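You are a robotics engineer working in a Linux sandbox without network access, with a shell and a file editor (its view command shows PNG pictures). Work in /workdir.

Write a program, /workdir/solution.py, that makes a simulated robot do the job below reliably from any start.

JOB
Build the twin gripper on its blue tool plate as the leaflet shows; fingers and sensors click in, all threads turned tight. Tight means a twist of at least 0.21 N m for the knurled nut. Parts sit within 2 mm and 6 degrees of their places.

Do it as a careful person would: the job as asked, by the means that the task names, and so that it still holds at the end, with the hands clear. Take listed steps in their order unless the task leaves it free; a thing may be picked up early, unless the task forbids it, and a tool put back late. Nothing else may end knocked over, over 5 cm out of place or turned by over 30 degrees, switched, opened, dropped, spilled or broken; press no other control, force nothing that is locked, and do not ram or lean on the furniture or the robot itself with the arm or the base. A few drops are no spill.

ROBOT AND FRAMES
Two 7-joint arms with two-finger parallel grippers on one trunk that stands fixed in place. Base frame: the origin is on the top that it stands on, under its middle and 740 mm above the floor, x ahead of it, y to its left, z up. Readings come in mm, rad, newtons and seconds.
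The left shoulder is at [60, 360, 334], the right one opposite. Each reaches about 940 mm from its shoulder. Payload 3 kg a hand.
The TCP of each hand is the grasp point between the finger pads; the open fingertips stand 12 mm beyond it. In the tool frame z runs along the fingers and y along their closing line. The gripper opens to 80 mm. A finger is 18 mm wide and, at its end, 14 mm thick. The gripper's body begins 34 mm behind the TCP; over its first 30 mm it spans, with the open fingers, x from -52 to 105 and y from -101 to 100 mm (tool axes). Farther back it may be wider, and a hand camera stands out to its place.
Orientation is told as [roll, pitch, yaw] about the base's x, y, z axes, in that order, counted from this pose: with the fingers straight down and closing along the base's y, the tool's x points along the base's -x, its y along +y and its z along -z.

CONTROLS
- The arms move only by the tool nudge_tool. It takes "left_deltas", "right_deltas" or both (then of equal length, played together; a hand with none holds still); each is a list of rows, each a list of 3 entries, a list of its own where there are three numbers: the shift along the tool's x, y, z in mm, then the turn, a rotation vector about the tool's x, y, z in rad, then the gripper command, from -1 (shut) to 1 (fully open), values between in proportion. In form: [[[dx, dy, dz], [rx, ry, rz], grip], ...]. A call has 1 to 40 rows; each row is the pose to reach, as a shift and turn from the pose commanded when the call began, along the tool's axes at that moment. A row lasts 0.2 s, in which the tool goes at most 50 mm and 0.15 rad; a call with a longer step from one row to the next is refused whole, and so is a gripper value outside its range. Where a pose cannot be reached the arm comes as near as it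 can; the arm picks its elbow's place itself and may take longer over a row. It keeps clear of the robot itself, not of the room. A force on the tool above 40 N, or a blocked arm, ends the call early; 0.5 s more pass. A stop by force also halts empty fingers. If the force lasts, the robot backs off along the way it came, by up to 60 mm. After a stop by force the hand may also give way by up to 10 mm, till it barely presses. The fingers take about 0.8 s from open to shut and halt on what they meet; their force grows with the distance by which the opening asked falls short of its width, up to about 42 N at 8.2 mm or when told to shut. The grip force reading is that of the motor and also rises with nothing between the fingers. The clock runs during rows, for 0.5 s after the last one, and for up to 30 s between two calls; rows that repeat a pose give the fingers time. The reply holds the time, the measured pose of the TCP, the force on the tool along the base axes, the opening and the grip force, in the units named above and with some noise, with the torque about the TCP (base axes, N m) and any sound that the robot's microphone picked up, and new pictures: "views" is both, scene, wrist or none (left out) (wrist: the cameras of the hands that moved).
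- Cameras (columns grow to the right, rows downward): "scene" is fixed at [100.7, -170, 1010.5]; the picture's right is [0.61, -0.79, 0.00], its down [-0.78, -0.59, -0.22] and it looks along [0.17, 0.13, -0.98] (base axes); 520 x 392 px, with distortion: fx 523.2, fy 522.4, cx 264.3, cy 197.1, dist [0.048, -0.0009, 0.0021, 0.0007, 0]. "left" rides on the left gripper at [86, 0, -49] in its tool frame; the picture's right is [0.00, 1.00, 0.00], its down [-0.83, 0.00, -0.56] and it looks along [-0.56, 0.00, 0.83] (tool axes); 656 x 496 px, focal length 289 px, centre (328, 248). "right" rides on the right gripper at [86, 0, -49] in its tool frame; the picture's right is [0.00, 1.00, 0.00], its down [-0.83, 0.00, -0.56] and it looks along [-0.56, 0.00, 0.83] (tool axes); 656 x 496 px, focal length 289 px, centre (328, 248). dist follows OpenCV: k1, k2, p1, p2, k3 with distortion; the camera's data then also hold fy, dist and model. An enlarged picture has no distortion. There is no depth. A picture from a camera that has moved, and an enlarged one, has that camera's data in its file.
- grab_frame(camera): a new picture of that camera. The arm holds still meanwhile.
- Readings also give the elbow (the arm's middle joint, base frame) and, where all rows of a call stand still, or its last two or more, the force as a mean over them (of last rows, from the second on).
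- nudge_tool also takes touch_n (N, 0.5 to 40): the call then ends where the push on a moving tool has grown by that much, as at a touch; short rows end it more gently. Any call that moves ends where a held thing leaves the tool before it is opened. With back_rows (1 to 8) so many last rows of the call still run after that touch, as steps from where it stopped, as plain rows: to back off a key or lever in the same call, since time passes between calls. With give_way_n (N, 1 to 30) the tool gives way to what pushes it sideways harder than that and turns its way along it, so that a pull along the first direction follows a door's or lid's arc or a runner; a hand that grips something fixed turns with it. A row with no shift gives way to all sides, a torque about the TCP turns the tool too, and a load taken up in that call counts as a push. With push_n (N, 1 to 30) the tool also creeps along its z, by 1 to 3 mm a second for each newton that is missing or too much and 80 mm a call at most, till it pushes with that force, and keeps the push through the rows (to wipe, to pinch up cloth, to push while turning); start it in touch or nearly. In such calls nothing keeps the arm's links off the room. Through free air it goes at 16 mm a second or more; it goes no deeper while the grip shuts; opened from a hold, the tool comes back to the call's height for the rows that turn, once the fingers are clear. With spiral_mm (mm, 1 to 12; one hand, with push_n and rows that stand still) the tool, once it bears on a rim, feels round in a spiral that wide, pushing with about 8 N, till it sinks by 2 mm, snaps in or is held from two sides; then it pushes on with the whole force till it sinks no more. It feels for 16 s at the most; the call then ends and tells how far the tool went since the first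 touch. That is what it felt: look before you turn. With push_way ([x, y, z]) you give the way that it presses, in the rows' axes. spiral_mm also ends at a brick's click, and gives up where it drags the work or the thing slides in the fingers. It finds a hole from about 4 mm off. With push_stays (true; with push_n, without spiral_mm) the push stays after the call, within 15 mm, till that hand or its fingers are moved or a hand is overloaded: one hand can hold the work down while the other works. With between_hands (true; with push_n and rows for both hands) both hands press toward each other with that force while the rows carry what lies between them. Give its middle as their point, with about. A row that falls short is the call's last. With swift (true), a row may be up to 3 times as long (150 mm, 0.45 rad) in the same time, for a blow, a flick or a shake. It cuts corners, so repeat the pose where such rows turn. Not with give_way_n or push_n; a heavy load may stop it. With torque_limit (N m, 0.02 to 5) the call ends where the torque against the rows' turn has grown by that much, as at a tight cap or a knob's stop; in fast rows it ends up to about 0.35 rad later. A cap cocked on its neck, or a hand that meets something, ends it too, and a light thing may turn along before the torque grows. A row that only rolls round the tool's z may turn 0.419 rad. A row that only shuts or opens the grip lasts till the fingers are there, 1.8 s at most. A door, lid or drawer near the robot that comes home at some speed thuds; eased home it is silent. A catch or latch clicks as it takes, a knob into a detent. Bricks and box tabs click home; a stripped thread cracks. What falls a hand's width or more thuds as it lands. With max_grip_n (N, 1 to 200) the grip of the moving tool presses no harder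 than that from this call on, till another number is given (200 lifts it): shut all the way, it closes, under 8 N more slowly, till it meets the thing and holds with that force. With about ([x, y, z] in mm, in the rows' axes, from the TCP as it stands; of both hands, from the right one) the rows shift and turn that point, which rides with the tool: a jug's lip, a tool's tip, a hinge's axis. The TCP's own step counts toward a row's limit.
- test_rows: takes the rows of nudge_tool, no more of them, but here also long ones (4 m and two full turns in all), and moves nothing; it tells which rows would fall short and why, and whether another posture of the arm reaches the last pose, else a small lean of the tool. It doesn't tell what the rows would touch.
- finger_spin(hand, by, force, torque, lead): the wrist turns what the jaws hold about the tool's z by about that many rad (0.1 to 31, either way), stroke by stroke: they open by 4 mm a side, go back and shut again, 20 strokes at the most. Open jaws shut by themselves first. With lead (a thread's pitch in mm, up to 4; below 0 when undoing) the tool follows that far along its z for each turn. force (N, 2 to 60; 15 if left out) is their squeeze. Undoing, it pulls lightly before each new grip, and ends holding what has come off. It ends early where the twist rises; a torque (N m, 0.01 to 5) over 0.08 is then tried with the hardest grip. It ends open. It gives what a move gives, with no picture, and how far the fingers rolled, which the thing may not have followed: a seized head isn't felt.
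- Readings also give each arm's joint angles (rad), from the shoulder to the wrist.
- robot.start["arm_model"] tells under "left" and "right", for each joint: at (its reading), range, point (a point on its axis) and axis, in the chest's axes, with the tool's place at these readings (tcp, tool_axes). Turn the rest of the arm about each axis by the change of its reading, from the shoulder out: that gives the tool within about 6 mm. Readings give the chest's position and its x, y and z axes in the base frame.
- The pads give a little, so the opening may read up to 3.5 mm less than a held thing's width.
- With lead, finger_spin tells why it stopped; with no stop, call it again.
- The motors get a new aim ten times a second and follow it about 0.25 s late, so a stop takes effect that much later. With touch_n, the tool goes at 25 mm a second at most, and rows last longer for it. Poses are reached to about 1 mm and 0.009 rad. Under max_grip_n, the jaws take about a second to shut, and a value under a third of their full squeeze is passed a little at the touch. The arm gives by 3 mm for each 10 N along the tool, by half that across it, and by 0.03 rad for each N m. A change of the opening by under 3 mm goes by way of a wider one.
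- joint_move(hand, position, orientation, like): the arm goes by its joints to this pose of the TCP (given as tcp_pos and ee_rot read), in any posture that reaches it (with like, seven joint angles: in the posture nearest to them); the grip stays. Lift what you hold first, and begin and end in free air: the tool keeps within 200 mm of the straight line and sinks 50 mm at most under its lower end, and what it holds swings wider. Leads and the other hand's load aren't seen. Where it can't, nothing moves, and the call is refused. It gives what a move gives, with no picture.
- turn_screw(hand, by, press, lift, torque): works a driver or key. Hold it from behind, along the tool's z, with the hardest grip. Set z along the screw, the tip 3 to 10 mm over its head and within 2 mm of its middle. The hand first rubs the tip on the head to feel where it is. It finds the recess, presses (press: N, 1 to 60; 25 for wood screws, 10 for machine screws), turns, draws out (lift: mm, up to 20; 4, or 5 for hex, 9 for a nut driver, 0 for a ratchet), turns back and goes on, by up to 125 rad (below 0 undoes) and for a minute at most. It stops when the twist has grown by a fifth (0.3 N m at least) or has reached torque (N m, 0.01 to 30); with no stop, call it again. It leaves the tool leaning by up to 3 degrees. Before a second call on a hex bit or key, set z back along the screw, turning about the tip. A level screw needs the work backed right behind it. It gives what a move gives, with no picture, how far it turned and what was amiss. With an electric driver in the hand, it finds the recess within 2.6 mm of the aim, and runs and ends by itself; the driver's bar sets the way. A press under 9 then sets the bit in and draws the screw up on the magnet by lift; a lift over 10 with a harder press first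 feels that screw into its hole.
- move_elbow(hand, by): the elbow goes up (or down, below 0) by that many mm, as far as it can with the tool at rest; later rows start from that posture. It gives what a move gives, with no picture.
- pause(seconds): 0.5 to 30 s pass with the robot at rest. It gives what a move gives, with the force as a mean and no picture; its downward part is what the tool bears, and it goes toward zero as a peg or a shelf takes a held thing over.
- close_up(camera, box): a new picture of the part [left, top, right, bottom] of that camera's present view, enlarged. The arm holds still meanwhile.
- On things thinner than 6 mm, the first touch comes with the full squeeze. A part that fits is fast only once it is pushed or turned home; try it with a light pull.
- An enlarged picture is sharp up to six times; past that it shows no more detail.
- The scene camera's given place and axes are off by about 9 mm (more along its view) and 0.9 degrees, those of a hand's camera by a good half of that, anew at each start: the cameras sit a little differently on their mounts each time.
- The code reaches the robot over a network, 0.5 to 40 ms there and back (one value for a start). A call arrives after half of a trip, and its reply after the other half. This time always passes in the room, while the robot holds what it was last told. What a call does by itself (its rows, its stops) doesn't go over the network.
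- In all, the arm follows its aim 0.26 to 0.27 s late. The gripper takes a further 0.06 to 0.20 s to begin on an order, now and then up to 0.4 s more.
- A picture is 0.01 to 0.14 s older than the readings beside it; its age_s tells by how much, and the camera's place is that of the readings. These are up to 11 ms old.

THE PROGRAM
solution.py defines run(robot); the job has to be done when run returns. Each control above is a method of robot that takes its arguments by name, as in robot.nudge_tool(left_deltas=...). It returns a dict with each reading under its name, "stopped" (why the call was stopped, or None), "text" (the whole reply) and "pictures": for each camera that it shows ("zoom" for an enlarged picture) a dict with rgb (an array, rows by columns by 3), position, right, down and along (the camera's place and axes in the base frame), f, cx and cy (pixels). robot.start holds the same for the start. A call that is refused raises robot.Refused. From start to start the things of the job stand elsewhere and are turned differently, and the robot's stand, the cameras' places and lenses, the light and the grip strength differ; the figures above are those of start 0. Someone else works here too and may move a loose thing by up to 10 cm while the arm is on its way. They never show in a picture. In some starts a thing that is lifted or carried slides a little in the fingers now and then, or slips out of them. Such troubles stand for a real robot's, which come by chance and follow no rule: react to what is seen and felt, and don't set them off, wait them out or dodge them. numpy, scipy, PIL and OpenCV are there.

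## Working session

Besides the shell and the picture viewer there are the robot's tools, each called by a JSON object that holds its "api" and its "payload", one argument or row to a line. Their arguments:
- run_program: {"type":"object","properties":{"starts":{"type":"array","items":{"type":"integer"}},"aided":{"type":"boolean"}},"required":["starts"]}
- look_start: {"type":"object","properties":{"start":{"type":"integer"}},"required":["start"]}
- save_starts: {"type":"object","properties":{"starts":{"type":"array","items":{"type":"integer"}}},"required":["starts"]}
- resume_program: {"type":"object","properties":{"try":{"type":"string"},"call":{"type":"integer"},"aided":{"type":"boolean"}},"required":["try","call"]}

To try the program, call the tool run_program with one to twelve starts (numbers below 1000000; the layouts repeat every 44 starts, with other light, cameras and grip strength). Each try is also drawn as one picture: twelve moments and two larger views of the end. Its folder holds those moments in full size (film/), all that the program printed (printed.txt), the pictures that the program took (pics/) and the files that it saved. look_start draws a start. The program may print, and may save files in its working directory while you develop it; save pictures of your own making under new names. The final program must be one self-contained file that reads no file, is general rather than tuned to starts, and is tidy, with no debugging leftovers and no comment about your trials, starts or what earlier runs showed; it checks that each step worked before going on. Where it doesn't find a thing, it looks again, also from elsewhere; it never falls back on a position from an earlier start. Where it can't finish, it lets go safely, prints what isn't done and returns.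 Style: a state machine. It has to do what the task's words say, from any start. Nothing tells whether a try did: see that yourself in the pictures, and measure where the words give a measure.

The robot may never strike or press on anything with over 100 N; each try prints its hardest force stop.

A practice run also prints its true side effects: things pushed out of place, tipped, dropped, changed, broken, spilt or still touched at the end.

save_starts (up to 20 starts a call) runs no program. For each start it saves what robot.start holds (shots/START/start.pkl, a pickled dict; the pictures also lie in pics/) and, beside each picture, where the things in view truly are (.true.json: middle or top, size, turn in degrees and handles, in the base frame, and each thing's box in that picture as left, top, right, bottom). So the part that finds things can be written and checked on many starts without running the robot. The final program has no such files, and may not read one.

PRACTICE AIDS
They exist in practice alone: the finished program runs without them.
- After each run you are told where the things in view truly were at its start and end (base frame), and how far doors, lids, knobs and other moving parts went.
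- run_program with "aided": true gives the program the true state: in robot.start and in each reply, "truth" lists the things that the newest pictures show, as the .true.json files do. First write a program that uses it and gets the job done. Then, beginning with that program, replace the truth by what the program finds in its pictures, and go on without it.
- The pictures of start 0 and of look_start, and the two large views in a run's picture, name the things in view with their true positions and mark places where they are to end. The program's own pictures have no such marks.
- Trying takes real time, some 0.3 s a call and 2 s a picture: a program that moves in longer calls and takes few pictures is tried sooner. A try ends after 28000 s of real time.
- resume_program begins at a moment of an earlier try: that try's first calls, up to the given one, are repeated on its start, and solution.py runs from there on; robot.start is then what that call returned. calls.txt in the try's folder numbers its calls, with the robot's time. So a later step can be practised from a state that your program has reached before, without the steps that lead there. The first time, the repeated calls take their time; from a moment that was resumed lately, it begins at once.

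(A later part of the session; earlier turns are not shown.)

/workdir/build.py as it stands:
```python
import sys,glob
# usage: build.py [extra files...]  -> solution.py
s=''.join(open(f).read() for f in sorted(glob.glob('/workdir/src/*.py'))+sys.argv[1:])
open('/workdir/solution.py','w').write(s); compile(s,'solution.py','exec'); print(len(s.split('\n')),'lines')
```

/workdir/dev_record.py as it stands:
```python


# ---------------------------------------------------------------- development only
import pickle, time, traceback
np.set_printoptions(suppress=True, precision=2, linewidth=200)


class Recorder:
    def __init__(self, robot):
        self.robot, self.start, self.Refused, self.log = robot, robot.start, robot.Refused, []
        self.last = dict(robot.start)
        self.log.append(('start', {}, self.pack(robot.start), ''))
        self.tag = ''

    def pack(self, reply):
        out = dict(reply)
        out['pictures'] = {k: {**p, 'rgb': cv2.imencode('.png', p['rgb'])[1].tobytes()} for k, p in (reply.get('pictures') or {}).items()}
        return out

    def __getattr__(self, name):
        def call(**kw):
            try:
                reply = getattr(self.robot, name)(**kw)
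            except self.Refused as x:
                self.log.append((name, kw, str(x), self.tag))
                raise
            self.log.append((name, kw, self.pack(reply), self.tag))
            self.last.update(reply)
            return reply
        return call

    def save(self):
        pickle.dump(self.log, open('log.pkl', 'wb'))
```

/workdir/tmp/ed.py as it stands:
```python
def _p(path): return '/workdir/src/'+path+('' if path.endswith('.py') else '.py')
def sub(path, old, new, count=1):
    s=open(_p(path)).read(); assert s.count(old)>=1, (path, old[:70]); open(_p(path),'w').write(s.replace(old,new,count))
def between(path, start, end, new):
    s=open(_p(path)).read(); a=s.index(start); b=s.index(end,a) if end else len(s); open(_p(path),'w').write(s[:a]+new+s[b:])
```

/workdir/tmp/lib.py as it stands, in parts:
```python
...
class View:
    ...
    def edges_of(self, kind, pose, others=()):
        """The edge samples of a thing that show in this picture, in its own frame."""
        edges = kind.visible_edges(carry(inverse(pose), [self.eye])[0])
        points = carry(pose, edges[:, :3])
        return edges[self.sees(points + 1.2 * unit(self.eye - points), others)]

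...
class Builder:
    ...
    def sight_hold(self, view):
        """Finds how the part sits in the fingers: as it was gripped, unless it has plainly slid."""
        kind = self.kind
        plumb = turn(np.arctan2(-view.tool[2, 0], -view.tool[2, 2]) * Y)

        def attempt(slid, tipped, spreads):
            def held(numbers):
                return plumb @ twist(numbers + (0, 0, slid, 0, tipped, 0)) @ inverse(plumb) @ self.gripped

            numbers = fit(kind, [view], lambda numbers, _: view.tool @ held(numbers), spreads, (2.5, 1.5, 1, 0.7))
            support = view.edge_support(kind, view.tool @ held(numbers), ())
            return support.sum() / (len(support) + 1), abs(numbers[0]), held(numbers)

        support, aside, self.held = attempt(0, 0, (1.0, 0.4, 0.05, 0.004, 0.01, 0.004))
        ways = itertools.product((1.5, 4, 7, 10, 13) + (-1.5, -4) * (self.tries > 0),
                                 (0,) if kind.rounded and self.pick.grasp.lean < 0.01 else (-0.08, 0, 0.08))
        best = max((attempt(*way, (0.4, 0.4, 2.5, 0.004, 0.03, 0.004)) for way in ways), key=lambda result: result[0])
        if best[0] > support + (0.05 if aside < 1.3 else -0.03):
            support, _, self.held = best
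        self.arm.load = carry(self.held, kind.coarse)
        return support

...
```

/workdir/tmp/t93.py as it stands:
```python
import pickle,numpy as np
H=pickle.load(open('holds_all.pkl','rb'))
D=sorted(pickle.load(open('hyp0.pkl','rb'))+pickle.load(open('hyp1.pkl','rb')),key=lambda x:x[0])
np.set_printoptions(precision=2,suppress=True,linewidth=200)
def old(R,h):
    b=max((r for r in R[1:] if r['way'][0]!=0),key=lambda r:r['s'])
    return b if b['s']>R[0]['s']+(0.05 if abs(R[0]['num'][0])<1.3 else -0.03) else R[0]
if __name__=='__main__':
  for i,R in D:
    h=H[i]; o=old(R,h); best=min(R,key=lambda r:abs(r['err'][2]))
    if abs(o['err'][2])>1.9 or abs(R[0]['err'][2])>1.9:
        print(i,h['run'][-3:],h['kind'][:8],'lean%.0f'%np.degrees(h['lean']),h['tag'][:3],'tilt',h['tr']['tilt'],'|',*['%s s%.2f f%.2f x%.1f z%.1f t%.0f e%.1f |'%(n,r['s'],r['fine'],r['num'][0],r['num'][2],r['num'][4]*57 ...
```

View /workdir/tmp/a.png

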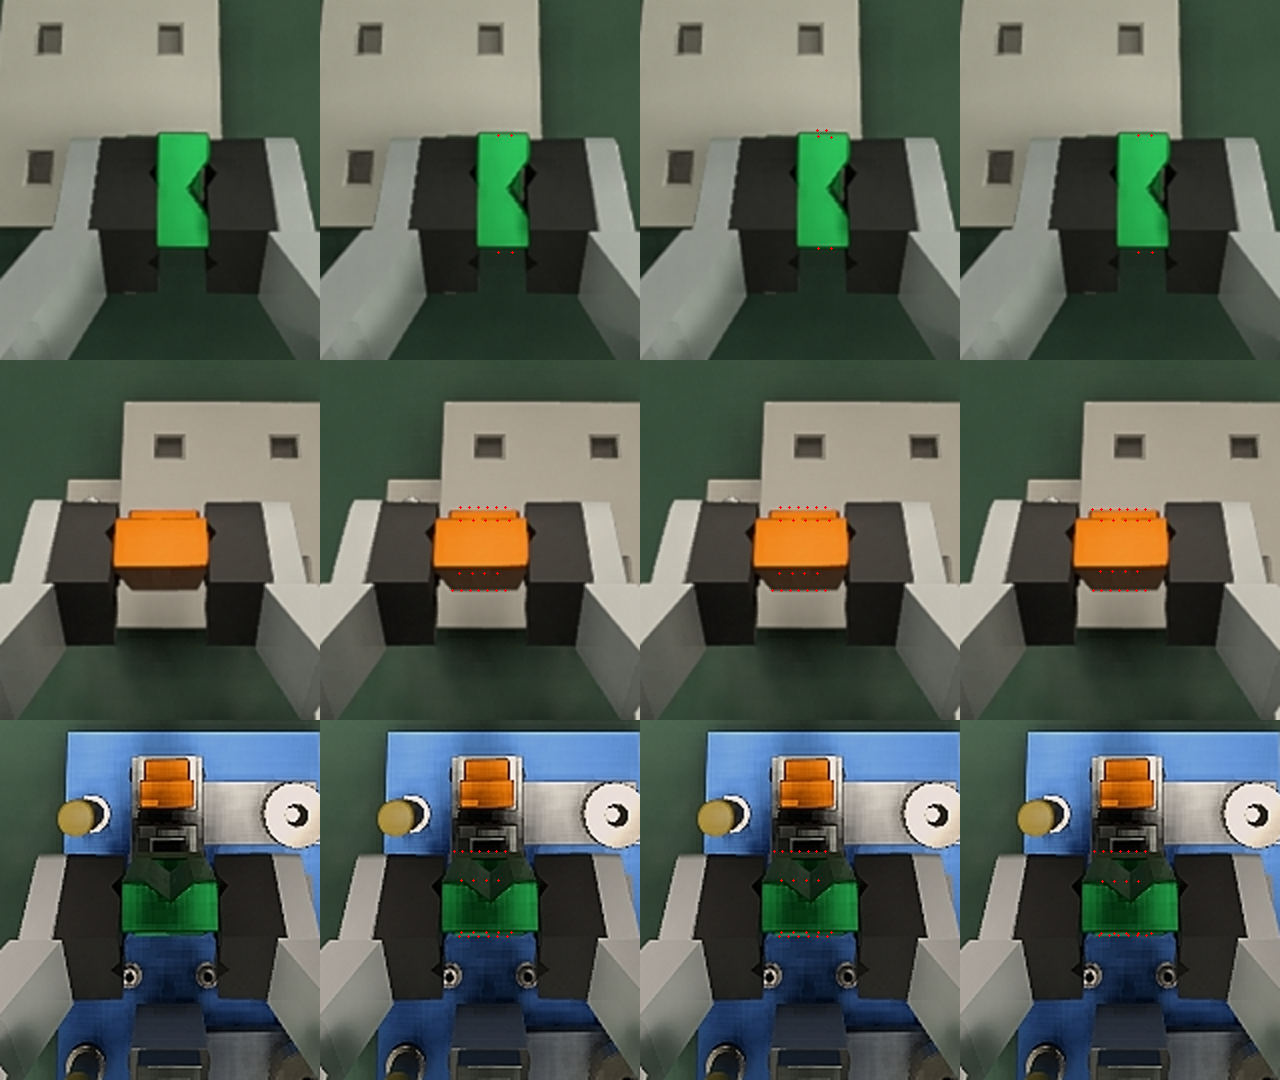

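```bash
cd /workdir/tmp && cat > t95.py <<'E'
from t93 import *
def rule(R,h,m=0.05,k=0.0,pen=0.0,zero=False,fw=0.0):
    sc=lambda r:(1-fw)*r['s']+fw*r['fine']-pen*abs(r['num'][2])
    b=max((r for r in R[1:] if zero or r['way'][0]!=0),key=sc)
    return b if sc(b)>sc(R[0])+k/(R[0]['n']+1)+(m if abs(R[0]['num'][0])<1.3 else -0.03) else R[0]
for kw in [{},dict(k=0.3),dict(k=0.5,m=0.03),dict(k=0.5,m=0.04),dict(pen=0.004,m=0.04),dict(pen=0.004,m=0.03,k=0.3),dict(pen=0.004,m=0.03,k=0.3,zero=True),dict(fw=0.3,k=0.5),dict(fw=0.3,k=0.5,zero=True),dict(fw=0.5,k=0.7)]:
    C=[rule(R,H[i],**kw) for i,R in D]; e=np.array([c['err'] for c in C]); ez=e[:,2]
    print(kw,'chosen slid',sum(c is not R[0] for c,(i,R) in zip(C,D)),'rms',ez.std().round(2),np.hypot(*e[:,:2].T).mean().round(3),[(D[j][0],round(float(ez[j]),1)) for j in np.where(abs(ez)>1.8)[0]])
print([(i,H[i]['kind'][:4],R[0]['n'],old(R,H[i])['num'][[0,2,4]].round(2).tolist(),round(float(R[0]['err'][2]),1),round(float(old(R,H[i])['err'][2]),1)) for i,R in D if old(R,H[i]) is not R[0]])
import collections
print(collections.Counter((H[i]['kind'][:4],int(H[i]['w']),R[0]['n']//10*10) for i,R in D))
E
python t95.py
```

```text
{} chosen slid 30 rms 0.68 1.031 [(21, -1.9), (22, -2.1), (51, -3.2), (52, -2.4), (166, 1.9), (252, 1.9), (282, 4.5), (283, 5.1)]
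{'k': 0.3} chosen slid 26 rms 0.54 1.04 [(21, -1.9), (22, -2.1), (51, -3.2), (52, -2.4), (166, 1.9), (252, 1.9)]
{'k': 0.5, 'm': 0.03} chosen slid 41 rms 0.58 1.026 [(21, -1.9), (22, -2.1), (51, -3.2), (52, -2.4), (93, 3.1), (166, 1.9), (252, 1.9)]
{'k': 0.5, 'm': 0.04} chosen slid 27 rms 0.53 1.033 [(21, -1.9), (22, -2.1), (51, -3.2), (52, -2.4), (252, 1.9)]
{'pen': 0.004, 'm': 0.04} chosen slid 39 rms 0.58 1.024 [(21, -1.9), (22, -2.1), (51, -3.2), (52, -2.4), (166, 1.9), (252, 1.9), (283, 2.5)]
{'pen': 0.004, 'm': 0.03, 'k': 0.3} chosen slid 41 rms 0.55 1.026 [(21, -1.9), (22, -2.1), (51, -3.2), (52, -2.4), (166, 1.9), (252, 1.9)]
{'pen': 0.004, 'm': 0.03, 'k': 0.3, 'zero': True} chosen slid 47 rms 0.56 1.015 [(21, -1.9), (22, -2.1), (51, -3.2), (52, -2.4), (252, 1.9)]
{'fw': 0.3, 'k': 0.5} chosen slid 37 rms 0.57 1.05 [(21, -1.9), (22, -2.1), (51, 2.4), (93, 3.1), (252, 1.9), (282, 1.8), (283, 2.4)]
{'fw': 0.3, 'k': 0.5, 'zero': True} chosen slid 40 rms 0.58 1.041 [(21, -1.9), (22, -2.1), (51, 2.4), (93, 3.1), (252, 1.9), (282, 1.8), (283, 2.4)]
{'fw': 0.5, 'k': 0.7} chosen slid 45 rms 0.59 1.048 [(19, 3.3), (21, -1.9), (22, -2.1), (51, 2.4), (93, 3.1), (252, 1.9), (282, 1.8), (283, 2.4)]
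[(0, 'cent', 31, [-0.03, 1.75, 0.0], -1.6, 0.2), (1, 'cent', 31, [-0.03, 1.86, 0.01], -1.8, 0.1), (25, 'flat', 20, [-0.07, 1.73, -0.04], -2.0, -0.4), (35, 'knur', 61, [0.07, -1.02, -0.01], 0.6, -0.4), (36, 'knur', 62, [0.02, -1.03, -0.01], 0.7, -0.3), (44, 'flat', 57, [0.03, -0.12, 0.1], -0.1, 0.2), (49, 'vee ', 82, [-0.05, -0.54, -0.05], 0.3, -0.1), (50, 'vee ', 82, [-0.09, -0.54, -0.04], 0.0, -0.4), (103, 'flat', 56, [-0.02, 0.31, -0.05], 0.2, 0.3), (108, 'vee ', 82, [-0.02, 0.3, -0.03], 0.1, 0.5), (132, 'vee ', 82, [-0.33, 0.48, -0.04], -0.0, 0.6), (133, 'vee ', 82, [-0.07, 0.37, -0.05], -0.2, 0.3), (161, 'vee ', 78, [-0.27, 0.14, -0.02], -0.2, 0.0), (163, 'vee ', 79, [-0.16, -0.24, -0.03], -0.3, -0.4), (164, 'vee ', 78, [-0.02, -0.32, -0.05], 0.1, 0.1), (165, 'flat', 9, [0.08, 1.49, 0.01], -0.3, 1.2), (166, 'flat', 9, [0.02, 1.52, -0.06], -0.2, 1.9), (187, 'flat', 55, [-0.07, -0.28, -0.05], -0.6, -1.1), (188, 'flat', 55, [-0.13, -0.2, -0.03], -0.4, -0.7), (189, 'vee ', 56, [-0.13, -0.38, -0.02], -0.4, -0.8), (190, 'vee ', 55, [-0.13, -0.54, -0.02], -0.3, -0.9), (191, 'vee ', 79, [-0.09, -0.68, -0.04], 0.2, -0.4), (192, 'vee ', 79, [-0.06, -0.73, -0.04], 0.4, -0.3), (224, 'cent', 28, [-0.09, -1.08, -0.01], 0.2, -0.8), (242, 'flat', 68, [-0.14, -0.0, -0.07], -0.5, -0.5), (243, 'flat', 68, [-0.15, 0.02, -0.08], -0.8, -0.8), (251, 'cent', 34, [-0.12, -0.81, 0.08], 0.1, -1.2), (252, 'cent', 24, [-0.08, 2.14, 0.07], 0.3, 1.9), (282, 'vee ', 4, [0.06, 4.79, 0.05], -0.0, 4.5), (283, 'vee ', 4, [0.07, 4.69, 0.05], 0.6, 5.1)]
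Counter({('knur', 28, 50): 32, ('slee', 14, 80): 28, ('cent', 12, 30): 25, ('cent', 12, 20): 25, ('vee ', 16, 70): 18, ('flat', 16, 70): 16, ('knur', 28, 60): 13, ('grip', 28, 190): 10, ('flat', 16, 50): 9, ('vee ', 16, 50): 9, ('vee ', 16, 80): 8, ('flat', 16, 60): 8, ('slee', 14, 70): 6, ('grip', 46, 260): 6, ('vee ', 16, 30): 5, ('grip', 28, 180): 5, ('grip', 46, 270): 4, ('grip', 46, 170): 4, ('flat', 8, 60): 4, ('flat', 16, 20): 4, ('grip', 46, 160): 4, ('grip', 28, 170): 3, ('slee', 14, 40): 3, ('flat', 16, 40): 3, ('vee ', 8, 10): 3, ('vee ', 16, 20): 2, ('grip', 28, 160): 2, ('vee ', 8, 60): 2, ('flat', 16, 30): 2, ('knur', 28, 70): 2, ('vee ', 8, 70): 2, ('flat', 8, 0): 2, ('flat', 8, 30): 2, ('grip', 46, 140): 2, ('grip', 46, 150): 2, ('flat', 16, 80): 2, ('grip', 46, 110): 2, ('grip', 28, 150): 2, ('slee', 14, 90): 2, ('vee ', 8, 0): 2, ('flat', 16, 10): 1, ('slee', 14, 50): 1, ('cent', 19, 10): 1, ('slee', 58, 100): 1, ('slee', 14, 30): 1, ('vee ', 16, 60): 1})
```

```bash
cd /workdir/tmp && python - <<'E'
from ed import *
sub('i_build',"""        if best[0] > support + (0.05 if aside < 1.3 else -0.03):
""","""        chance = 0.5 / (len(view.edges_of(kind, view.tool @ self.held)) + 1)  # few edges fit many poses
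        if best[0] > support + chance + (0.04 if aside < 1.3 else -0.04):
""")
E
cd /workdir && python build.py dev_record.py dev_log.py && python -c "
for l in (11,15,17,18,35,36,37,39,40,12,43,19): print(352+l, (352+l)%44, end='; ')"; df -h /workdir | tail -1; du -sh runs
```

```text
2550 lines
363 11; 367 15; 369 17; 370 18; 387 35; 388 36; 389 37; 391 39; 392 40; 364 12; 395 43; 371 19; /dev/vda        252G  9.6G   72G  12% /
7.8G	runs
```

{"api": "run_program", "payload": {
  "starts": [363,367,369,370,387,388,389,391,392,364,395,371],
  "aided": true
}}

```text
start 363: the program ran to its end; ended at 878 s after 445 calls; force stops 0; side effects: none; picture: runs/035_start363/film.png
truly, at the start (base frame, mm): tool plate middle [350.0, -43.0, 14.0], turned -91.0 degrees; centring bush middle [304.0, 271.0, 10.0], turned -17.0 degrees; gripper body middle [340.0, 177.0, 29.0], turned 13.0 degrees; centring bush middle [251.0, -181.0, 10.0], turned 102.0 degrees; gripper body middle [474.0, 260.0, 29.0], turned 124.0 degrees; knurled nut middle [164.0, 281.0, 8.0], turned 172.0 degrees; vee finger middle [386.0, -206.0, 27.0], turned 131.0 degrees; flat finger middle [518.0, -342.0, 27.0], turned -24.0 degrees; knurled nut middle [252.0, 178.0, 8.0], turned 139.0 degrees; vee finger middle [209.0, -6.0, 27.0], turned 117.0 degrees; flat finger middle [447.0, -160.0, 27.0], turned -87.0 degrees; sleeve sensor middle [159.0, -181.0, 29.0], turned 128.0 degrees; leaflet middle [603.0, -75.0, 133.0], turned -88.0 degrees
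truly, at the end (base frame, mm): tool plate middle [347.0, -32.0, 14.0], turned -96.0 degrees; gripper body middle [327.0, -82.0, 41.0], turned -96.0 degrees; gripper body middle [337.0, 22.0, 41.0], turned -96.0 degrees; knurled nut middle [300.0, -79.0, 28.0], turned -102.0 degrees; vee finger middle [355.0, -73.0, 88.0], turned -95.0 degrees; flat finger middle [353.0, -97.0, 88.0], turned -96.0 degrees; sleeve sensor middle [388.0, -88.0, 33.0], turned -19.0 degrees; knurled nut middle [310.0, 24.0, 28.0], turned 130.0 degrees; vee finger middle [365.0, 32.0, 88.0], turned -95.0 degrees; flat finger middle [363.0, 7.0, 88.0], turned -96.0 degrees; sleeve sensor middle [399.0, 15.0, 33.0], turned 77.0 degrees; leaflet middle [624.0, 630.0, 133.0], turned -90.0 degrees; aluminium sleeve middle [337.0, 425.0, 39.0], turned 90.0 degrees; copper sleeve middle [293.0, 425.0, 39.0], turned 90.0 degrees; copper sleeve middle [337.0, 385.0, 39.0], turned 90.0 degrees; aluminium sleeve middle [293.0, 385.0, 39.0], turned 90.0 degrees
filled 12 moves 15 troubles 0 real=1357 cpu=146

start 367: the program ran to its end; ended at 877 s after 465 calls; force stops 0; side effects: none; picture: runs/035_start367/film.png
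truly, at the start (base frame, mm): tool plate middle [309.0, 22.0, 14.0], turned 178.0 degrees; centring bush middle [273.0, -100.0, 10.0], turned 39.0 degrees; gripper body middle [391.0, 208.0, 29.0], turned 144.0 degrees; centring bush middle [221.0, -164.0, 10.0], turned -135.0 degrees; gripper body middle [121.0, 117.0, 29.0], turned -93.0 degrees; knurled nut middle [246.0, 143.0, 8.0], turned -105.0 degrees; vee finger middle [429.0, 110.0, 27.0], turned -107.0 degrees; flat finger middle [368.0, -204.0, 27.0], turned -18.0 degrees; sleeve sensor middle [171.0, -329.0, 29.0], turned 178.0 degrees; knurled nut middle [364.0, 296.0, 8.0], turned 149.0 degrees; vee finger middle [230.0, -127.0, 27.0], turned 50.0 degrees; flat finger middle [178.0, -274.0, 27.0], turned 10.0 degrees; sleeve sensor middle [109.0, -156.0, 29.0], turned -140.0 degrees; leaflet middle [611.0, -43.0, 133.0], turned -92.0 degrees; copper sleeve middle [337.0, 385.0, 39.0], turned 90.0 degrees; aluminium sleeve middle [337.0, 425.0, 39.0], turned 90.0 degrees
truly, at the end (base frame, mm): tool plate middle [309.0, 22.0, 14.0], turned 177.0 degrees; gripper body middle [362.0, 34.0, 41.0], turned 177.0 degrees; gripper body middle [258.0, 41.0, 41.0], turned 176.0 degrees; knurled nut middle [259.0, 67.0, 28.0], turned -137.0 degrees; vee finger middle [268.0, 13.0, 88.0], turned 176.0 degrees; flat finger middle [243.0, 15.0, 88.0], turned 177.0 degrees; sleeve sensor middle [254.0, -22.0, 33.0], turned -171.0 degrees; knurled nut middle [363.0, 61.0, 28.0], turned 43.0 degrees; vee finger middle [373.0, 6.0, 88.0], turned 177.0 degrees; flat finger middle [348.0, 8.0, 88.0], turned 176.0 degrees; sleeve sensor middle [358.0, -28.0, 33.0], turned 97.0 degrees; guide bridge middle [440.0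, 630.0, 19.0], turned -90.0 degrees; leaflet middle [624.0, 630.0, 133.0], turned -90.0 degrees; aluminium sleeve middle [337.0, 425.0, 39.0], turned 90.0 degrees; copper sleeve middle [293.0, 425.0, 39.0], turned 90.0 degrees; copper sleeve middle [337.0, 385.0, 39.0], turned 90.0 degrees
filled 12 moves 15 troubles 1 real=1326 cpu=137

start 369: the program ran to its end; ended at 783 s after 411 calls; force stops 0; side effects: none; picture: runs/035_start369/film.png
truly, at the start (base frame, mm): tool plate middle [369.0, -63.0, 14.0], turned 9.0 degrees; centring bush middle [244.0, 6.0, 10.0], turned -78.0 degrees; gripper body middle [431.0, 160.0, 29.0], turned 4.0 degrees; centring bush middle [481.0, 197.0, 10.0], turned -32.0 degrees; gripper body middle [338.0, 202.0, 29.0], turned -156.0 degrees; knurled nut middle [211.0, -188.0, 8.0], turned 12.0 degrees; vee finger middle [342.0, -382.0, 27.0], turned -73.0 degrees; flat finger middle [393.0, -176.0, 27.0], turned -78.0 degrees; sleeve sensor middle [272.0, -390.0, 29.0], turned -43.0 degrees; knurled nut middle [311.0, 82.0, 8.0], turned -42.0 degrees; vee finger middle [536.0, -296.0, 27.0], turned 17.0 degrees; flat finger middle [177.0, -380.0, 27.0], turned 101.0 degrees; sleeve sensor middle [419.0, -320.0, 29.0], turned -124.0 degrees; leaflet middle [611.0, 8.0, 133.0], turned -90.0 degrees
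truly, at the end (base frame, mm): tool plate middle [368.0, -58.0, 14.0], turned 6.0 degrees; gripper body middle [319.0, -78.0, 41.0], turned 6.0 degrees; gripper body middle [421.0, -67.0, 41.0], turned 6.0 degrees; knurled nut middle [424.0, -94.0, 28.0], turned 81.0 degrees; vee finger middle [303.0, -53.0, 88.0], turned 7.0 degrees; flat finger middle [328.0, -50.0, 88.0], turned 7.0 degrees; sleeve sensor middle [415.0, -5.0, 33.0], turned 159.0 degrees; knurled nut middle [321.0, -105.0, 28.0], turned -94.0 degrees; vee finger middle [406.0, -41.0, 88.0], turned 5.0 degrees; flat finger middle [431.0, -39.0, 88.0], turned 7.0 degrees; sleeve sensor middle [311.0, -17.0, 33.0], turned -103.0 degrees; guide bridge middle [440.0, 630.0, 19.0], turned -90.0 degrees; leaflet middle [624.0, 630.0, 133.0], turned -90.0 degrees; aluminium sleeve middle [337.0, 425.0, 39.0], turned 90.0 degrees; copper sleeve middle [293.0, 425.0, 39.0], turned 90.0 degrees; copper sleeve middle [337.0, 385.0, 39.0], turned 90.0 degrees
filled 12 moves 14 troubles 1 real=1478 cpu=88

start 370: the program ran to its end; ended at 865 s after 474 calls; force stops 0; side effects: none; picture: runs/035_start370/film.png
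truly, at the start (base frame, mm): tool plate middle [324.0, -43.0, 14.0], turned -86.0 degrees; centring bush middle [312.0, -163.0, 10.0], turned -150.0 degrees; gripper body middle [176.0, -71.0, 29.0], turned 107.0 degrees; centring bush middle [446.0, -24.0, 10.0], turned 67.0 degrees; gripper body middle [262.0, 238.0, 29.0], turned -27.0 degrees; knurled nut middle [302.0, 336.0, 8.0], turned -86.0 degrees; vee finger middle [181.0, -289.0, 27.0], turned -88.0 degrees; flat finger middle [476.0, -116.0, 27.0], turned 21.0 degrees; sleeve sensor middle [105.0, -231.0, 29.0], turned -146.0 degrees; knurled nut middle [206.0, 72.0, 8.0], turned -78.0 degrees; vee finger middle [252.0, -171.0, 27.0], turned 179.0 degrees; flat finger middle [362.0, -196.0, 27.0], turned -87.0 degrees; sleeve sensor middle [365.0, -294.0, 29.0], turned -172.0 degrees; leaflet middle [613.0, -50.0, 133.0], turned -91.0 degrees
truly, at the end (base frame, mm): tool plate middle [338.0, -75.0, 14.0], turned -79.0 degrees; gripper body middle [332.0, -129.0, 41.0], turned -79.0 degrees; gripper body middle [313.0, -28.0, 41.0], turned -79.0 degrees; knurled nut middle [307.0, -134.0, 28.0], turned -11.0 degrees; vee finger middle [357.0, -112.0, 88.0], turned -79.0 degrees; flat finger middle [342.0, -34.0, 88.0], turned -79.0 degrees; sleeve sensor middle [394.0, -117.0, 33.0], turned 166.0 degrees; knurled nut middle [286.0, -32.0, 28.0], turned -62.0 degrees; vee finger middle [337.0, -10.0, 88.0], turned -79.0 degrees; flat finger middle [361.0, -136.0, 88.0], turned -79.0 degrees; sleeve sensor middle [373.0, -15.0, 33.0], turned 126.0 degrees; guide bridge middle [440.0, 630.0, 19.0], turned -90.0 degrees; leaflet middle [623.0, 630.0, 133.0], turned -90.0 degrees; aluminium sleeve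 middle [337.0, 425.0, 39.0], turned 90.0 degrees; copper sleeve middle [293.0, 425.0, 39.0], turned 90.0 degrees; copper sleeve middle [337.0, 385.0, 39.0], turned 90.0 degrees
filled 12 moves 15 troubles 1 real=1535 cpu=89

start 387: the program ran to its end; ended at 759 s after 398 calls; force stops 0; side effects: none; picture: runs/035_start387/film.png
truly, at the start (base frame, mm): tool plate middle [385.0, -86.0, 14.0], turned -173.0 degrees; centring bush middle [220.0, -57.0, 10.0], turned -117.0 degrees; gripper body middle [282.0, 87.0, 29.0], turned 142.0 degrees; centring bush middle [318.0, 283.0, 10.0], turned -104.0 degrees; gripper body middle [448.0, 246.0, 29.0], turned -116.0 degrees; knurled nut middle [205.0, 98.0, 8.0], turned 16.0 degrees; vee finger middle [225.0, -160.0, 27.0], turned 5.0 degrees; flat finger middle [480.0, -190.0, 27.0], turned 66.0 degrees; sleeve sensor middle [132.0, -169.0, 29.0], turned -134.0 degrees; knurled nut middle [455.0, 74.0, 8.0], turned 61.0 degrees; vee finger middle [319.0, -187.0, 27.0], turned 52.0 degrees; flat finger middle [211.0, -106.0, 27.0], turned 146.0 degrees; sleeve sensor middle [226.0, -332.0, 29.0], turned -46.0 degrees; leaflet middle [622.0, -150.0, 133.0], turned -90.0 degrees
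truly, at the end (base frame, mm): tool plate middle [376.0, -89.0, 14.0], turned -172.0 degrees; gripper body middle [426.0, -67.0, 41.0], turned -172.0 degrees; gripper body middle [323.0, -81.0, 41.0], turned -172.0 degrees; knurled nut middle [319.0, -55.0, 28.0], turned -77.0 degrees; vee finger middle [339.0, -106.0, 88.0], turned -171.0 degrees; flat finger middle [314.0, -110.0, 88.0], turned -172.0 degrees; sleeve sensor middle [435.0, -128.0, 33.0], turned 144.0 degrees; knurled nut middle [422.0, -40.0, 28.0], turned -18.0 degrees; vee finger middle [442.0, -92.0, 88.0], turned -172.0 degrees; flat finger middle [418.0, -95.0, 88.0], turned -172.0 degrees; sleeve sensor middle [332.0, -143.0, 33.0], turned -173.0 degrees; guide bridge middle [440.0, 630.0, 19.0], turned -90.0 degrees; leaflet middle [623.0, 630.0, 133.0], turned -90.0 degrees; aluminium sleeve middle [337.0, 425.0, 39.0], turned 90.0 degrees; copper sleeve middle [293.0, 425.0, 39.0], turned 90.0 degrees; copper sleeve middle [337.0, 385.0, 39.0], turned 90.0 degrees
filled 12 moves 13 troubles 0 real=1421 cpu=85

start 388: the program ran to its end; ended at 1006 s after 526 calls; force stops 0; side effects: none; picture: runs/035_start388/film.png
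truly, at the start (base frame, mm): tool plate middle [369.0, -74.0, 14.0], turned -178.0 degrees; centring bush middle [216.0, -38.0, 10.0], turned -55.0 degrees; gripper body middle [345.0, 97.0, 29.0], turned 136.0 degrees; centring bush middle [289.0, 23.0, 10.0], turned 71.0 degrees; gripper body middle [139.0, 146.0, 29.0], turned -158.0 degrees; knurled nut middle [139.0, -51.0, 8.0], turned 109.0 degrees; vee finger middle [420.0, -184.0, 27.0], turned 108.0 degrees; flat finger middle [163.0, -94.0, 27.0], turned 78.0 degrees; sleeve sensor middle [95.0, -104.0, 29.0], turned -97.0 degrees; knurled nut middle [321.0, 177.0, 8.0], turned -154.0 degrees; vee finger middle [203.0, -148.0, 27.0], turned -79.0 degrees; flat finger middle [242.0, -305.0, 27.0], turned 81.0 degrees; sleeve sensor middle [260.0, -420.0, 29.0], turned -40.0 degrees; leaflet middle [573.0, -57.0, 133.0], turned -90.0 degrees; copper sleeve middle [287.0, 385.0, 39.0], turned 90.0 degrees
truly, at the end (base frame, mm): tool plate middle [347.0, -74.0, 14.0], turned -178.0 degrees; gripper body middle [295.0, -62.0, 41.0], turned -178.0 degrees; gripper body middle [398.0, -57.0, 41.0], turned -178.0 degrees; knurled nut middle [397.0, -30.0, 28.0], turned 41.0 degrees; vee finger middle [412.0, -83.0, 88.0], turned -177.0 degrees; flat finger middle [284.0, -89.0, 88.0], turned -179.0 degrees; sleeve sensor middle [297.0, -124.0, 33.0], turned -153.0 degrees; knurled nut middle [293.0, -35.0, 28.0], turned 137.0 degrees; vee finger middle [309.0, -88.0, 88.0], turned -175.0 degrees; flat finger middle [387.0, -84.0, 88.0], turned -178.0 degrees; sleeve sensor middle [401.0, -119.0, 33.0], turned -158.0 degrees; leaflet middle [574.0, 630.0, 133.0], turned -90.0 degrees; aluminium sleeve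 middle [287.0, 425.0, 39.0], turned 90.0 degrees; copper sleeve middle [243.0, 425.0, 39.0], turned 90.0 degrees; copper sleeve middle [287.0, 385.0, 39.0], turned 90.0 degrees
filled 12 moves 19 troubles 4 real=1627 cpu=152

start 389: the program ran to its end; ended at 974 s after 500 calls; force stops 0; side effects: none; picture: runs/035_start389/film.png
truly, at the start (base frame, mm): tool plate middle [402.0, -64.0, 14.0], turned 93.0 degrees; centring bush middle [462.0, -207.0, 10.0], turned -161.0 degrees; gripper body middle [193.0, -105.0, 29.0], turned 176.0 degrees; centring bush middle [288.0, -281.0, 10.0], turned 124.0 degrees; gripper body middle [362.0, 130.0, 29.0], turned -38.0 degrees; knurled nut middle [188.0, 104.0, 8.0], turned -82.0 degrees; vee finger middle [461.0, -333.0, 27.0], turned 108.0 degrees; sleeve sensor middle [146.0, -229.0, 29.0], turned -151.0 degrees; knurled nut middle [263.0, -90.0, 8.0], turned 106.0 degrees; vee finger middle [360.0, -292.0, 27.0], turned 118.0 degrees; flat finger middle [71.0, -114.0, 27.0], turned -170.0 degrees; sleeve sensor middle [377.0, -394.0, 29.0], turned 116.0 degrees; leaflet middle [613.0, -202.0, 133.0], turned -89.0 degrees; copper sleeve middle [337.0, 285.0, 39.0], turned 90.0 degrees
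truly, at the end (base frame, mm): tool plate middle [393.0, -79.0, 14.0], turned 88.0 degrees; gripper body middle [410.0, -27.0, 41.0], turned 88.0 degrees; gripper body middle [406.0, -131.0, 41.0], turned 88.0 degrees; knurled nut middle [437.0, -28.0, 28.0], turned 81.0 degrees; vee finger middle [382.0, -38.0, 88.0], turned 88.0 degrees; flat finger middle [383.0, -13.0, 88.0], turned 88.0 degrees; sleeve sensor middle [344.0, -129.0, 33.0], turned 157.0 degrees; knurled nut middle [433.0, -132.0, 28.0], turned 70.0 degrees; vee finger middle [378.0, -143.0, 88.0], turned 87.0 degrees; flat finger middle [379.0, -118.0, 88.0], turned 88.0 degrees; sleeve sensor middle [348.0, -25.0, 33.0], turned 54.0 degrees; guide bridge middle [440.0, 530.0, 19.0], turned -90.0 degrees; leaflet middle [623.0, 530.0, 133.0], turned -90.0 degrees
filled 12 moves 18 troubles 2 real=1379 cpu=150

start 391: the program ran to its end; ended at 767 s after 424 calls; force stops 0; side effects: none; picture: runs/035_start391/film.png
truly, at the start (base frame, mm): tool plate middle [210.0, -48.0, 14.0], turned -75.0 degrees; centring bush middle [344.0, -177.0, 10.0], turned 172.0 degrees; gripper body middle [424.0, -38.0, 29.0], turned 40.0 degrees; centring bush middle [366.0, 86.0, 10.0], turned 84.0 degrees; gripper body middle [131.0, 140.0, 29.0], turned -81.0 degrees; knurled nut middle [378.0, 169.0, 8.0], turned 96.0 degrees; vee finger middle [396.0, -134.0, 27.0], turned 67.0 degrees; flat finger middle [193.0, -315.0, 27.0], turned 114.0 degrees; sleeve sensor middle [365.0, -419.0, 29.0], turned -122.0 degrees; knurled nut middle [438.0, 198.0, 8.0], turned -174.0 degrees; vee finger middle [349.0, -132.0, 27.0], turned -175.0 degrees; flat finger middle [455.0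, 106.0, 27.0], turned 145.0 degrees; sleeve sensor middle [487.0, -164.0, 29.0], turned -169.0 degrees; leaflet middle [619.0, -15.0, 133.0], turned -89.0 degrees
truly, at the end (base frame, mm): tool plate middle [196.0, -31.0, 14.0], turned -80.0 degrees; gripper body middle [172.0, 18.0, 41.0], turned -80.0 degrees; gripper body middle [189.0, -85.0, 41.0], turned -80.0 degrees; knurled nut middle [163.0, -89.0, 28.0], turned -131.0 degrees; vee finger middle [197.0, 35.0, 88.0], turned -80.0 degrees; flat finger middle [218.0, -92.0, 88.0], turned -80.0 degrees; sleeve sensor middle [251.0, -74.0, 33.0], turned 53.0 degrees; knurled nut middle [146.0, 14.0, 28.0], turned 35.0 degrees; vee finger middle [214.0, -68.0, 88.0], turned -80.0 degrees; flat finger middle [201.0, 10.0, 88.0], turned -80.0 degrees; sleeve sensor middle [233.0, 28.0, 33.0], turned 6.0 degrees; guide bridge middle [440.0, 630.0, 19.0], turned -90.0 degrees; leaflet middle [624.0, 630.0, 133.0], turned -90.0 degrees; aluminium sleeve middle [337.0, 425.0, 39.0], turned 90.0 degrees; copper sleeve middle [293.0, 425.0, 39.0], turned 90.0 degrees; copper sleeve middle [337.0, 385.0, 39.0], turned 90.0 degrees
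filled 12 moves 13 troubles 0 real=1368 cpu=152

start 392: the program ran to its end; ended at 2578 s after 1205 calls; force stops 0; side effects: none; picture: runs/035_start392/film.png
truly, at the start (base frame, mm): tool plate middle [313.0, -234.0, 14.0], turned -74.0 degrees; gripper body middle [458.0, -194.0, 29.0], turned 136.0 degrees; gripper body middle [135.0, 14.0, 29.0], turned -112.0 degrees; knurled nut middle [435.0, -396.0, 8.0], turned 18.0 degrees; vee finger middle [246.0, -105.0, 27.0], turned -57.0 degrees; flat finger middle [351.0, -366.0, 27.0], turned -177.0 degrees; sleeve sensor middle [426.0, -629.0, 29.0], turned 170.0 degrees; knurled nut middle [94.0, -189.0, 8.0], turned 97.0 degrees; vee finger middle [205.0, -462.0, 27.0], turned 160.0 degrees; flat finger middle [227.0, -371.0, 27.0], turned -47.0 degrees; sleeve sensor middle [161.0, -126.0, 29.0], turned -48.0 degrees; leaflet middle [624.0, -260.0, 133.0], turned -90.0 degrees; copper sleeve middle [337.0, 185.0, 39.0], turned 90.0 degrees; aluminium sleeve middle [293.0, 185.0, 39.0], turned 90.0 degrees; aluminium sleeve middle [337.0, 225.0, 39.0], turned 90.0 degrees; copper sleeve middle [293.0, 225.0, 39.0], turned 90.0 degrees
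truly, at the end (base frame, mm): tool plate middle [313.0, -234.0, 14.0], turned -74.0 degrees; centring bush middle [310.0, -181.0, 13.0], turned 44.0 degrees; gripper body middle [458.0, -194.0, 29.0], turned 136.0 degrees; centring bush middle [339.0, -280.0, 13.0], turned 105.0 degrees; gripper body middle [135.0, 14.0, 29.0], turned -112.0 degrees; knurled nut middle [435.0, -396.0, 8.0], turned 18.0 degrees; vee finger middle [246.0, -105.0, 27.0], turned -57.0 degrees; flat finger middle [351.0, -366.0, 27.0], turned -177.0 degrees; sleeve sensor middle [426.0, -629.0, 29.0], turned 170.0 degrees; knurled nut middle [94.0, -189.0, 8.0], turned 97.0 degrees; vee finger middle [205.0, -462.0, 27.0], turned 160.0 degrees; flat finger middle [227.0, -371.0, 27.0], turned -47.0 degrees; sleeve sensor middle [161.0, -126.0, 29.0], turned -48.0 degrees; guide bridge middle [440.0, 430.0, 19.0], turned -90.0 degrees; leaflet middle [624.0, 430.0, 133.0], turned -90.0 degrees
filled 2 moves 71 troubles 0 real=2235 cpu=443

start 364: the program ran to its end; ended at 1140 s after 639 calls; force stops 0; side effects: none; picture: runs/035_start364/film.png
truly, at the start (base frame, mm): tool plate middle [347.0, -25.0, 14.0], turned 103.0 degrees; centring bush middle [156.0, -66.0, 10.0], turned -153.0 degrees; gripper body middle [404.0, 175.0, 29.0], turned 53.0 degrees; centring bush middle [192.0, -210.0, 10.0], turned -24.0 degrees; gripper body middle [200.0, 85.0, 29.0], turned 35.0 degrees; knurled nut middle [172.0, 199.0, 8.0], turned -131.0 degrees; vee finger middle [335.0, -158.0, 27.0], turned -57.0 degrees; flat finger middle [404.0, -407.0, 27.0], turned 2.0 degrees; sleeve sensor middle [342.0, -243.0, 36.0], turned 26.0 degrees; knurled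 nut middle [220.0, 2.0, 8.0], turned -125.0 degrees; vee finger middle [392.0, -203.0, 27.0], turned -63.0 degrees; flat finger middle [137.0, -233.0, 27.0], turned -68.0 degrees; sleeve sensor middle [405.0, -367.0, 29.0], turned -85.0 degrees; leaflet middle [598.0, 40.0, 133.0], turned -94.0 degrees
truly, at the end (base frame, mm): tool plate middle [320.0, -25.0, 14.0], turned 111.0 degrees; gripper body middle [315.0, 30.0, 41.0], turned 112.0 degrees; gripper body middle [353.0, -68.0, 41.0], turned 111.0 degrees; knurled nut middle [340.0, 39.0, 28.0], turned 68.0 degrees; vee finger middle [295.0, 8.0, 88.0], turned 111.0 degrees; flat finger middle [285.0, 31.0, 88.0], turned 111.0 degrees; sleeve sensor middle [295.0, -91.0, 33.0], turned 151.0 degrees; knurled nut middle [378.0, -58.0, 28.0], turned 154.0 degrees; vee finger middle [332.0, -89.0, 89.0], turned 111.0 degrees; flat finger middle [323.0, -66.0, 88.0], turned 112.0 degrees; sleeve sensor middle [257.0, 6.0, 33.0], turned -153.0 degrees; leaflet middle [623.0, 630.0, 133.0], turned -90.0 degrees; aluminium sleeve middle [337.0, 425.0, 39.0], turned 90.0 degrees; copper sleeve middle [293.0, 425.0, 39.0], turned 90.0 degrees; copper sleeve middle [337.0, 385.0, 39.0], turned 90.0 degrees; aluminium sleeve middle [293.0, 385.0, 39.0], turned 90.0 degrees
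filled 12 moves 17 troubles 7 real=1689 cpu=204

start 395: the program ran to its end; ended at 1272 s after 580 calls; force stops 0; side effects: none; picture: runs/035_start395/film.png
truly, at the start (base frame, mm): tool plate middle [195.0, -215.0, 14.0], turned 5.0 degrees; centring bush middle [371.0, -135.0, 10.0], turned -162.0 degrees; gripper body middle [423.0, 127.0, 29.0], turned -130.0 degrees; centring bush middle [460.0, -368.0, 10.0], turned 111.0 degrees; gripper body middle [105.0, -81.0, 29.0], turned -24.0 degrees; knurled nut middle [265.0, -370.0, 8.0], turned 17.0 degrees; vee finger middle [208.0, -510.0, 27.0], turned -12.0 degrees; flat finger middle [341.0, -345.0, 27.0], turned -22.0 degrees; sleeve sensor middle [397.0, -282.0, 29.0], turned 98.0 degrees; knurled nut middle [454.0, 42.0, 8.0], turned -34.0 degrees; vee finger middle [207.0, -362.0, 27.0], turned 75.0 degrees; flat finger middle [273.0, -612.0, 27.0], turned 16.0 degrees; sleeve sensor middle [410.0, -558.0, 29.0], turned 46.0 degrees; leaflet middle [624.0, -260.0, 133.0], turned -90.0 degrees; copper sleeve middle [337.0, 185.0, 39.0], turned 90.0 degrees; aluminium sleeve middle [337.0, 225.0, 39.0], turned 90.0 degrees
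truly, at the end (base frame, mm): tool plate middle [213.0, -183.0, 14.0], turned -20.0 degrees; gripper body middle [256.0, -215.0, 41.0], turned -20.0 degrees; gripper body middle [159.0, -179.0, 41.0], turned -20.0 degrees; knurled nut middle [150.0, -204.0, 28.0], turned -15.0 degrees; vee finger middle [157.0, -149.0, 88.0], turned -20.0 degrees; flat finger middle [180.0, -158.0, 88.0], turned -21.0 degrees; sleeve sensor middle [278.0, -157.0, 33.0], turned 92.0 degrees; knurled nut middle [247.0, -240.0, 28.0], turned -109.0 degrees; vee finger middle [254.0, -185.0, 88.0], turned -20.0 degrees; flat finger middle [277.0, -194.0, 88.0], turned -21.0 degrees; sleeve sensor middle [181.0, -120.0, 33.0], turned -5.0 degrees; guide bridge middle [440.0, 430.0, 19.0], turned -90.0 degrees; leaflet middle [624.0, 430.0, 133.0], turned -90.0 degrees
filled 12 moves 22 troubles 1 real=1927 cpu=463

start 371: the program did not end by itself; ended at 68 s after 46 calls; force stops 0; side effects: none; picture: runs/035_start371/film.png
truly, at the start (base frame, mm): tool plate middle [363.0, -502.0, 14.0], turned 87.0 degrees; centring bush middle [229.0, -322.0, 10.0], turned 100.0 degrees; gripper body middle [450.0, -81.0, 29.0], turned 121.0 degrees; centring bush middle [378.0, -202.0, 10.0], turned 99.0 degrees; gripper body middle [398.0, -284.0, 29.0], turned 21.0 degrees; knurled nut middle [431.0, -368.0, 8.0], turned -43.0 degrees; vee finger middle [100.0, -680.0, 27.0], turned 58.0 degrees; flat finger middle [173.0, -485.0, 27.0], turned 21.0 degrees; sleeve sensor middle [455.0, -528.0, 29.0], turned 3.0 degrees; knurled nut middle [319.0, -249.0, 8.0], turned 170.0 degrees; vee finger middle [206.0, -529.0, 27.0], turned -78.0 degrees; flat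 finger middle [266.0, -318.0, 27.0], turned 103.0 degrees; sleeve sensor middle [254.0, -448.0, 29.0], turned 140.0 degrees; leaflet middle [624.0, 230.0, 133.0], turned -90.0 degrees; copper sleeve middle [337.0, -15.0, 39.0], turned 90.0 degrees; aluminium sleeve middle [337.0, 25.0, 39.0], turned 90.0 degrees
truly, at the end (base frame, mm): tool plate middle [363.0, -502.0, 14.0], turned 87.0 degrees; centring bush middle [229.0, -322.0, 10.0], turned 100.0 degrees; gripper body middle [450.0, -81.0, 29.0], turned 121.0 degrees; centring bush middle [378.0, -202.0, 10.0], turned 99.0 degrees; gripper body middle [398.0, -284.0, 29.0], turned 21.0 degrees; knurled nut middle [431.0, -368.0, 8.0], turned -43.0 degrees; vee finger middle [100.0, -680.0, 27.0], turned 58.0 degrees; flat finger middle [173.0, -485.0, 27.0], turned 21.0 degrees; sleeve sensor middle [455.0, -528.0, 29.0], turned 3.0 degrees; knurled nut middle [319.0, -249.0, 8.0], turned 170.0 degrees; vee finger middle [206.0, -529.0, 27.0], turned -78.0 degrees; flat finger middle [266.0, -318.0, 27.0], turned 103.0 degrees; sleeve sensor middle [254.0, -448.0, 29.0], turned 140.0 degrees; leaflet middle [619.0, -489.0, 133.0], turned -89.0 degrees; copper sleeve middle [337.0, -15.0, 39.0], turned 90.0 degrees; aluminium sleeve middle [293.0, -15.0, 39.0], turned 90.0 degrees
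```

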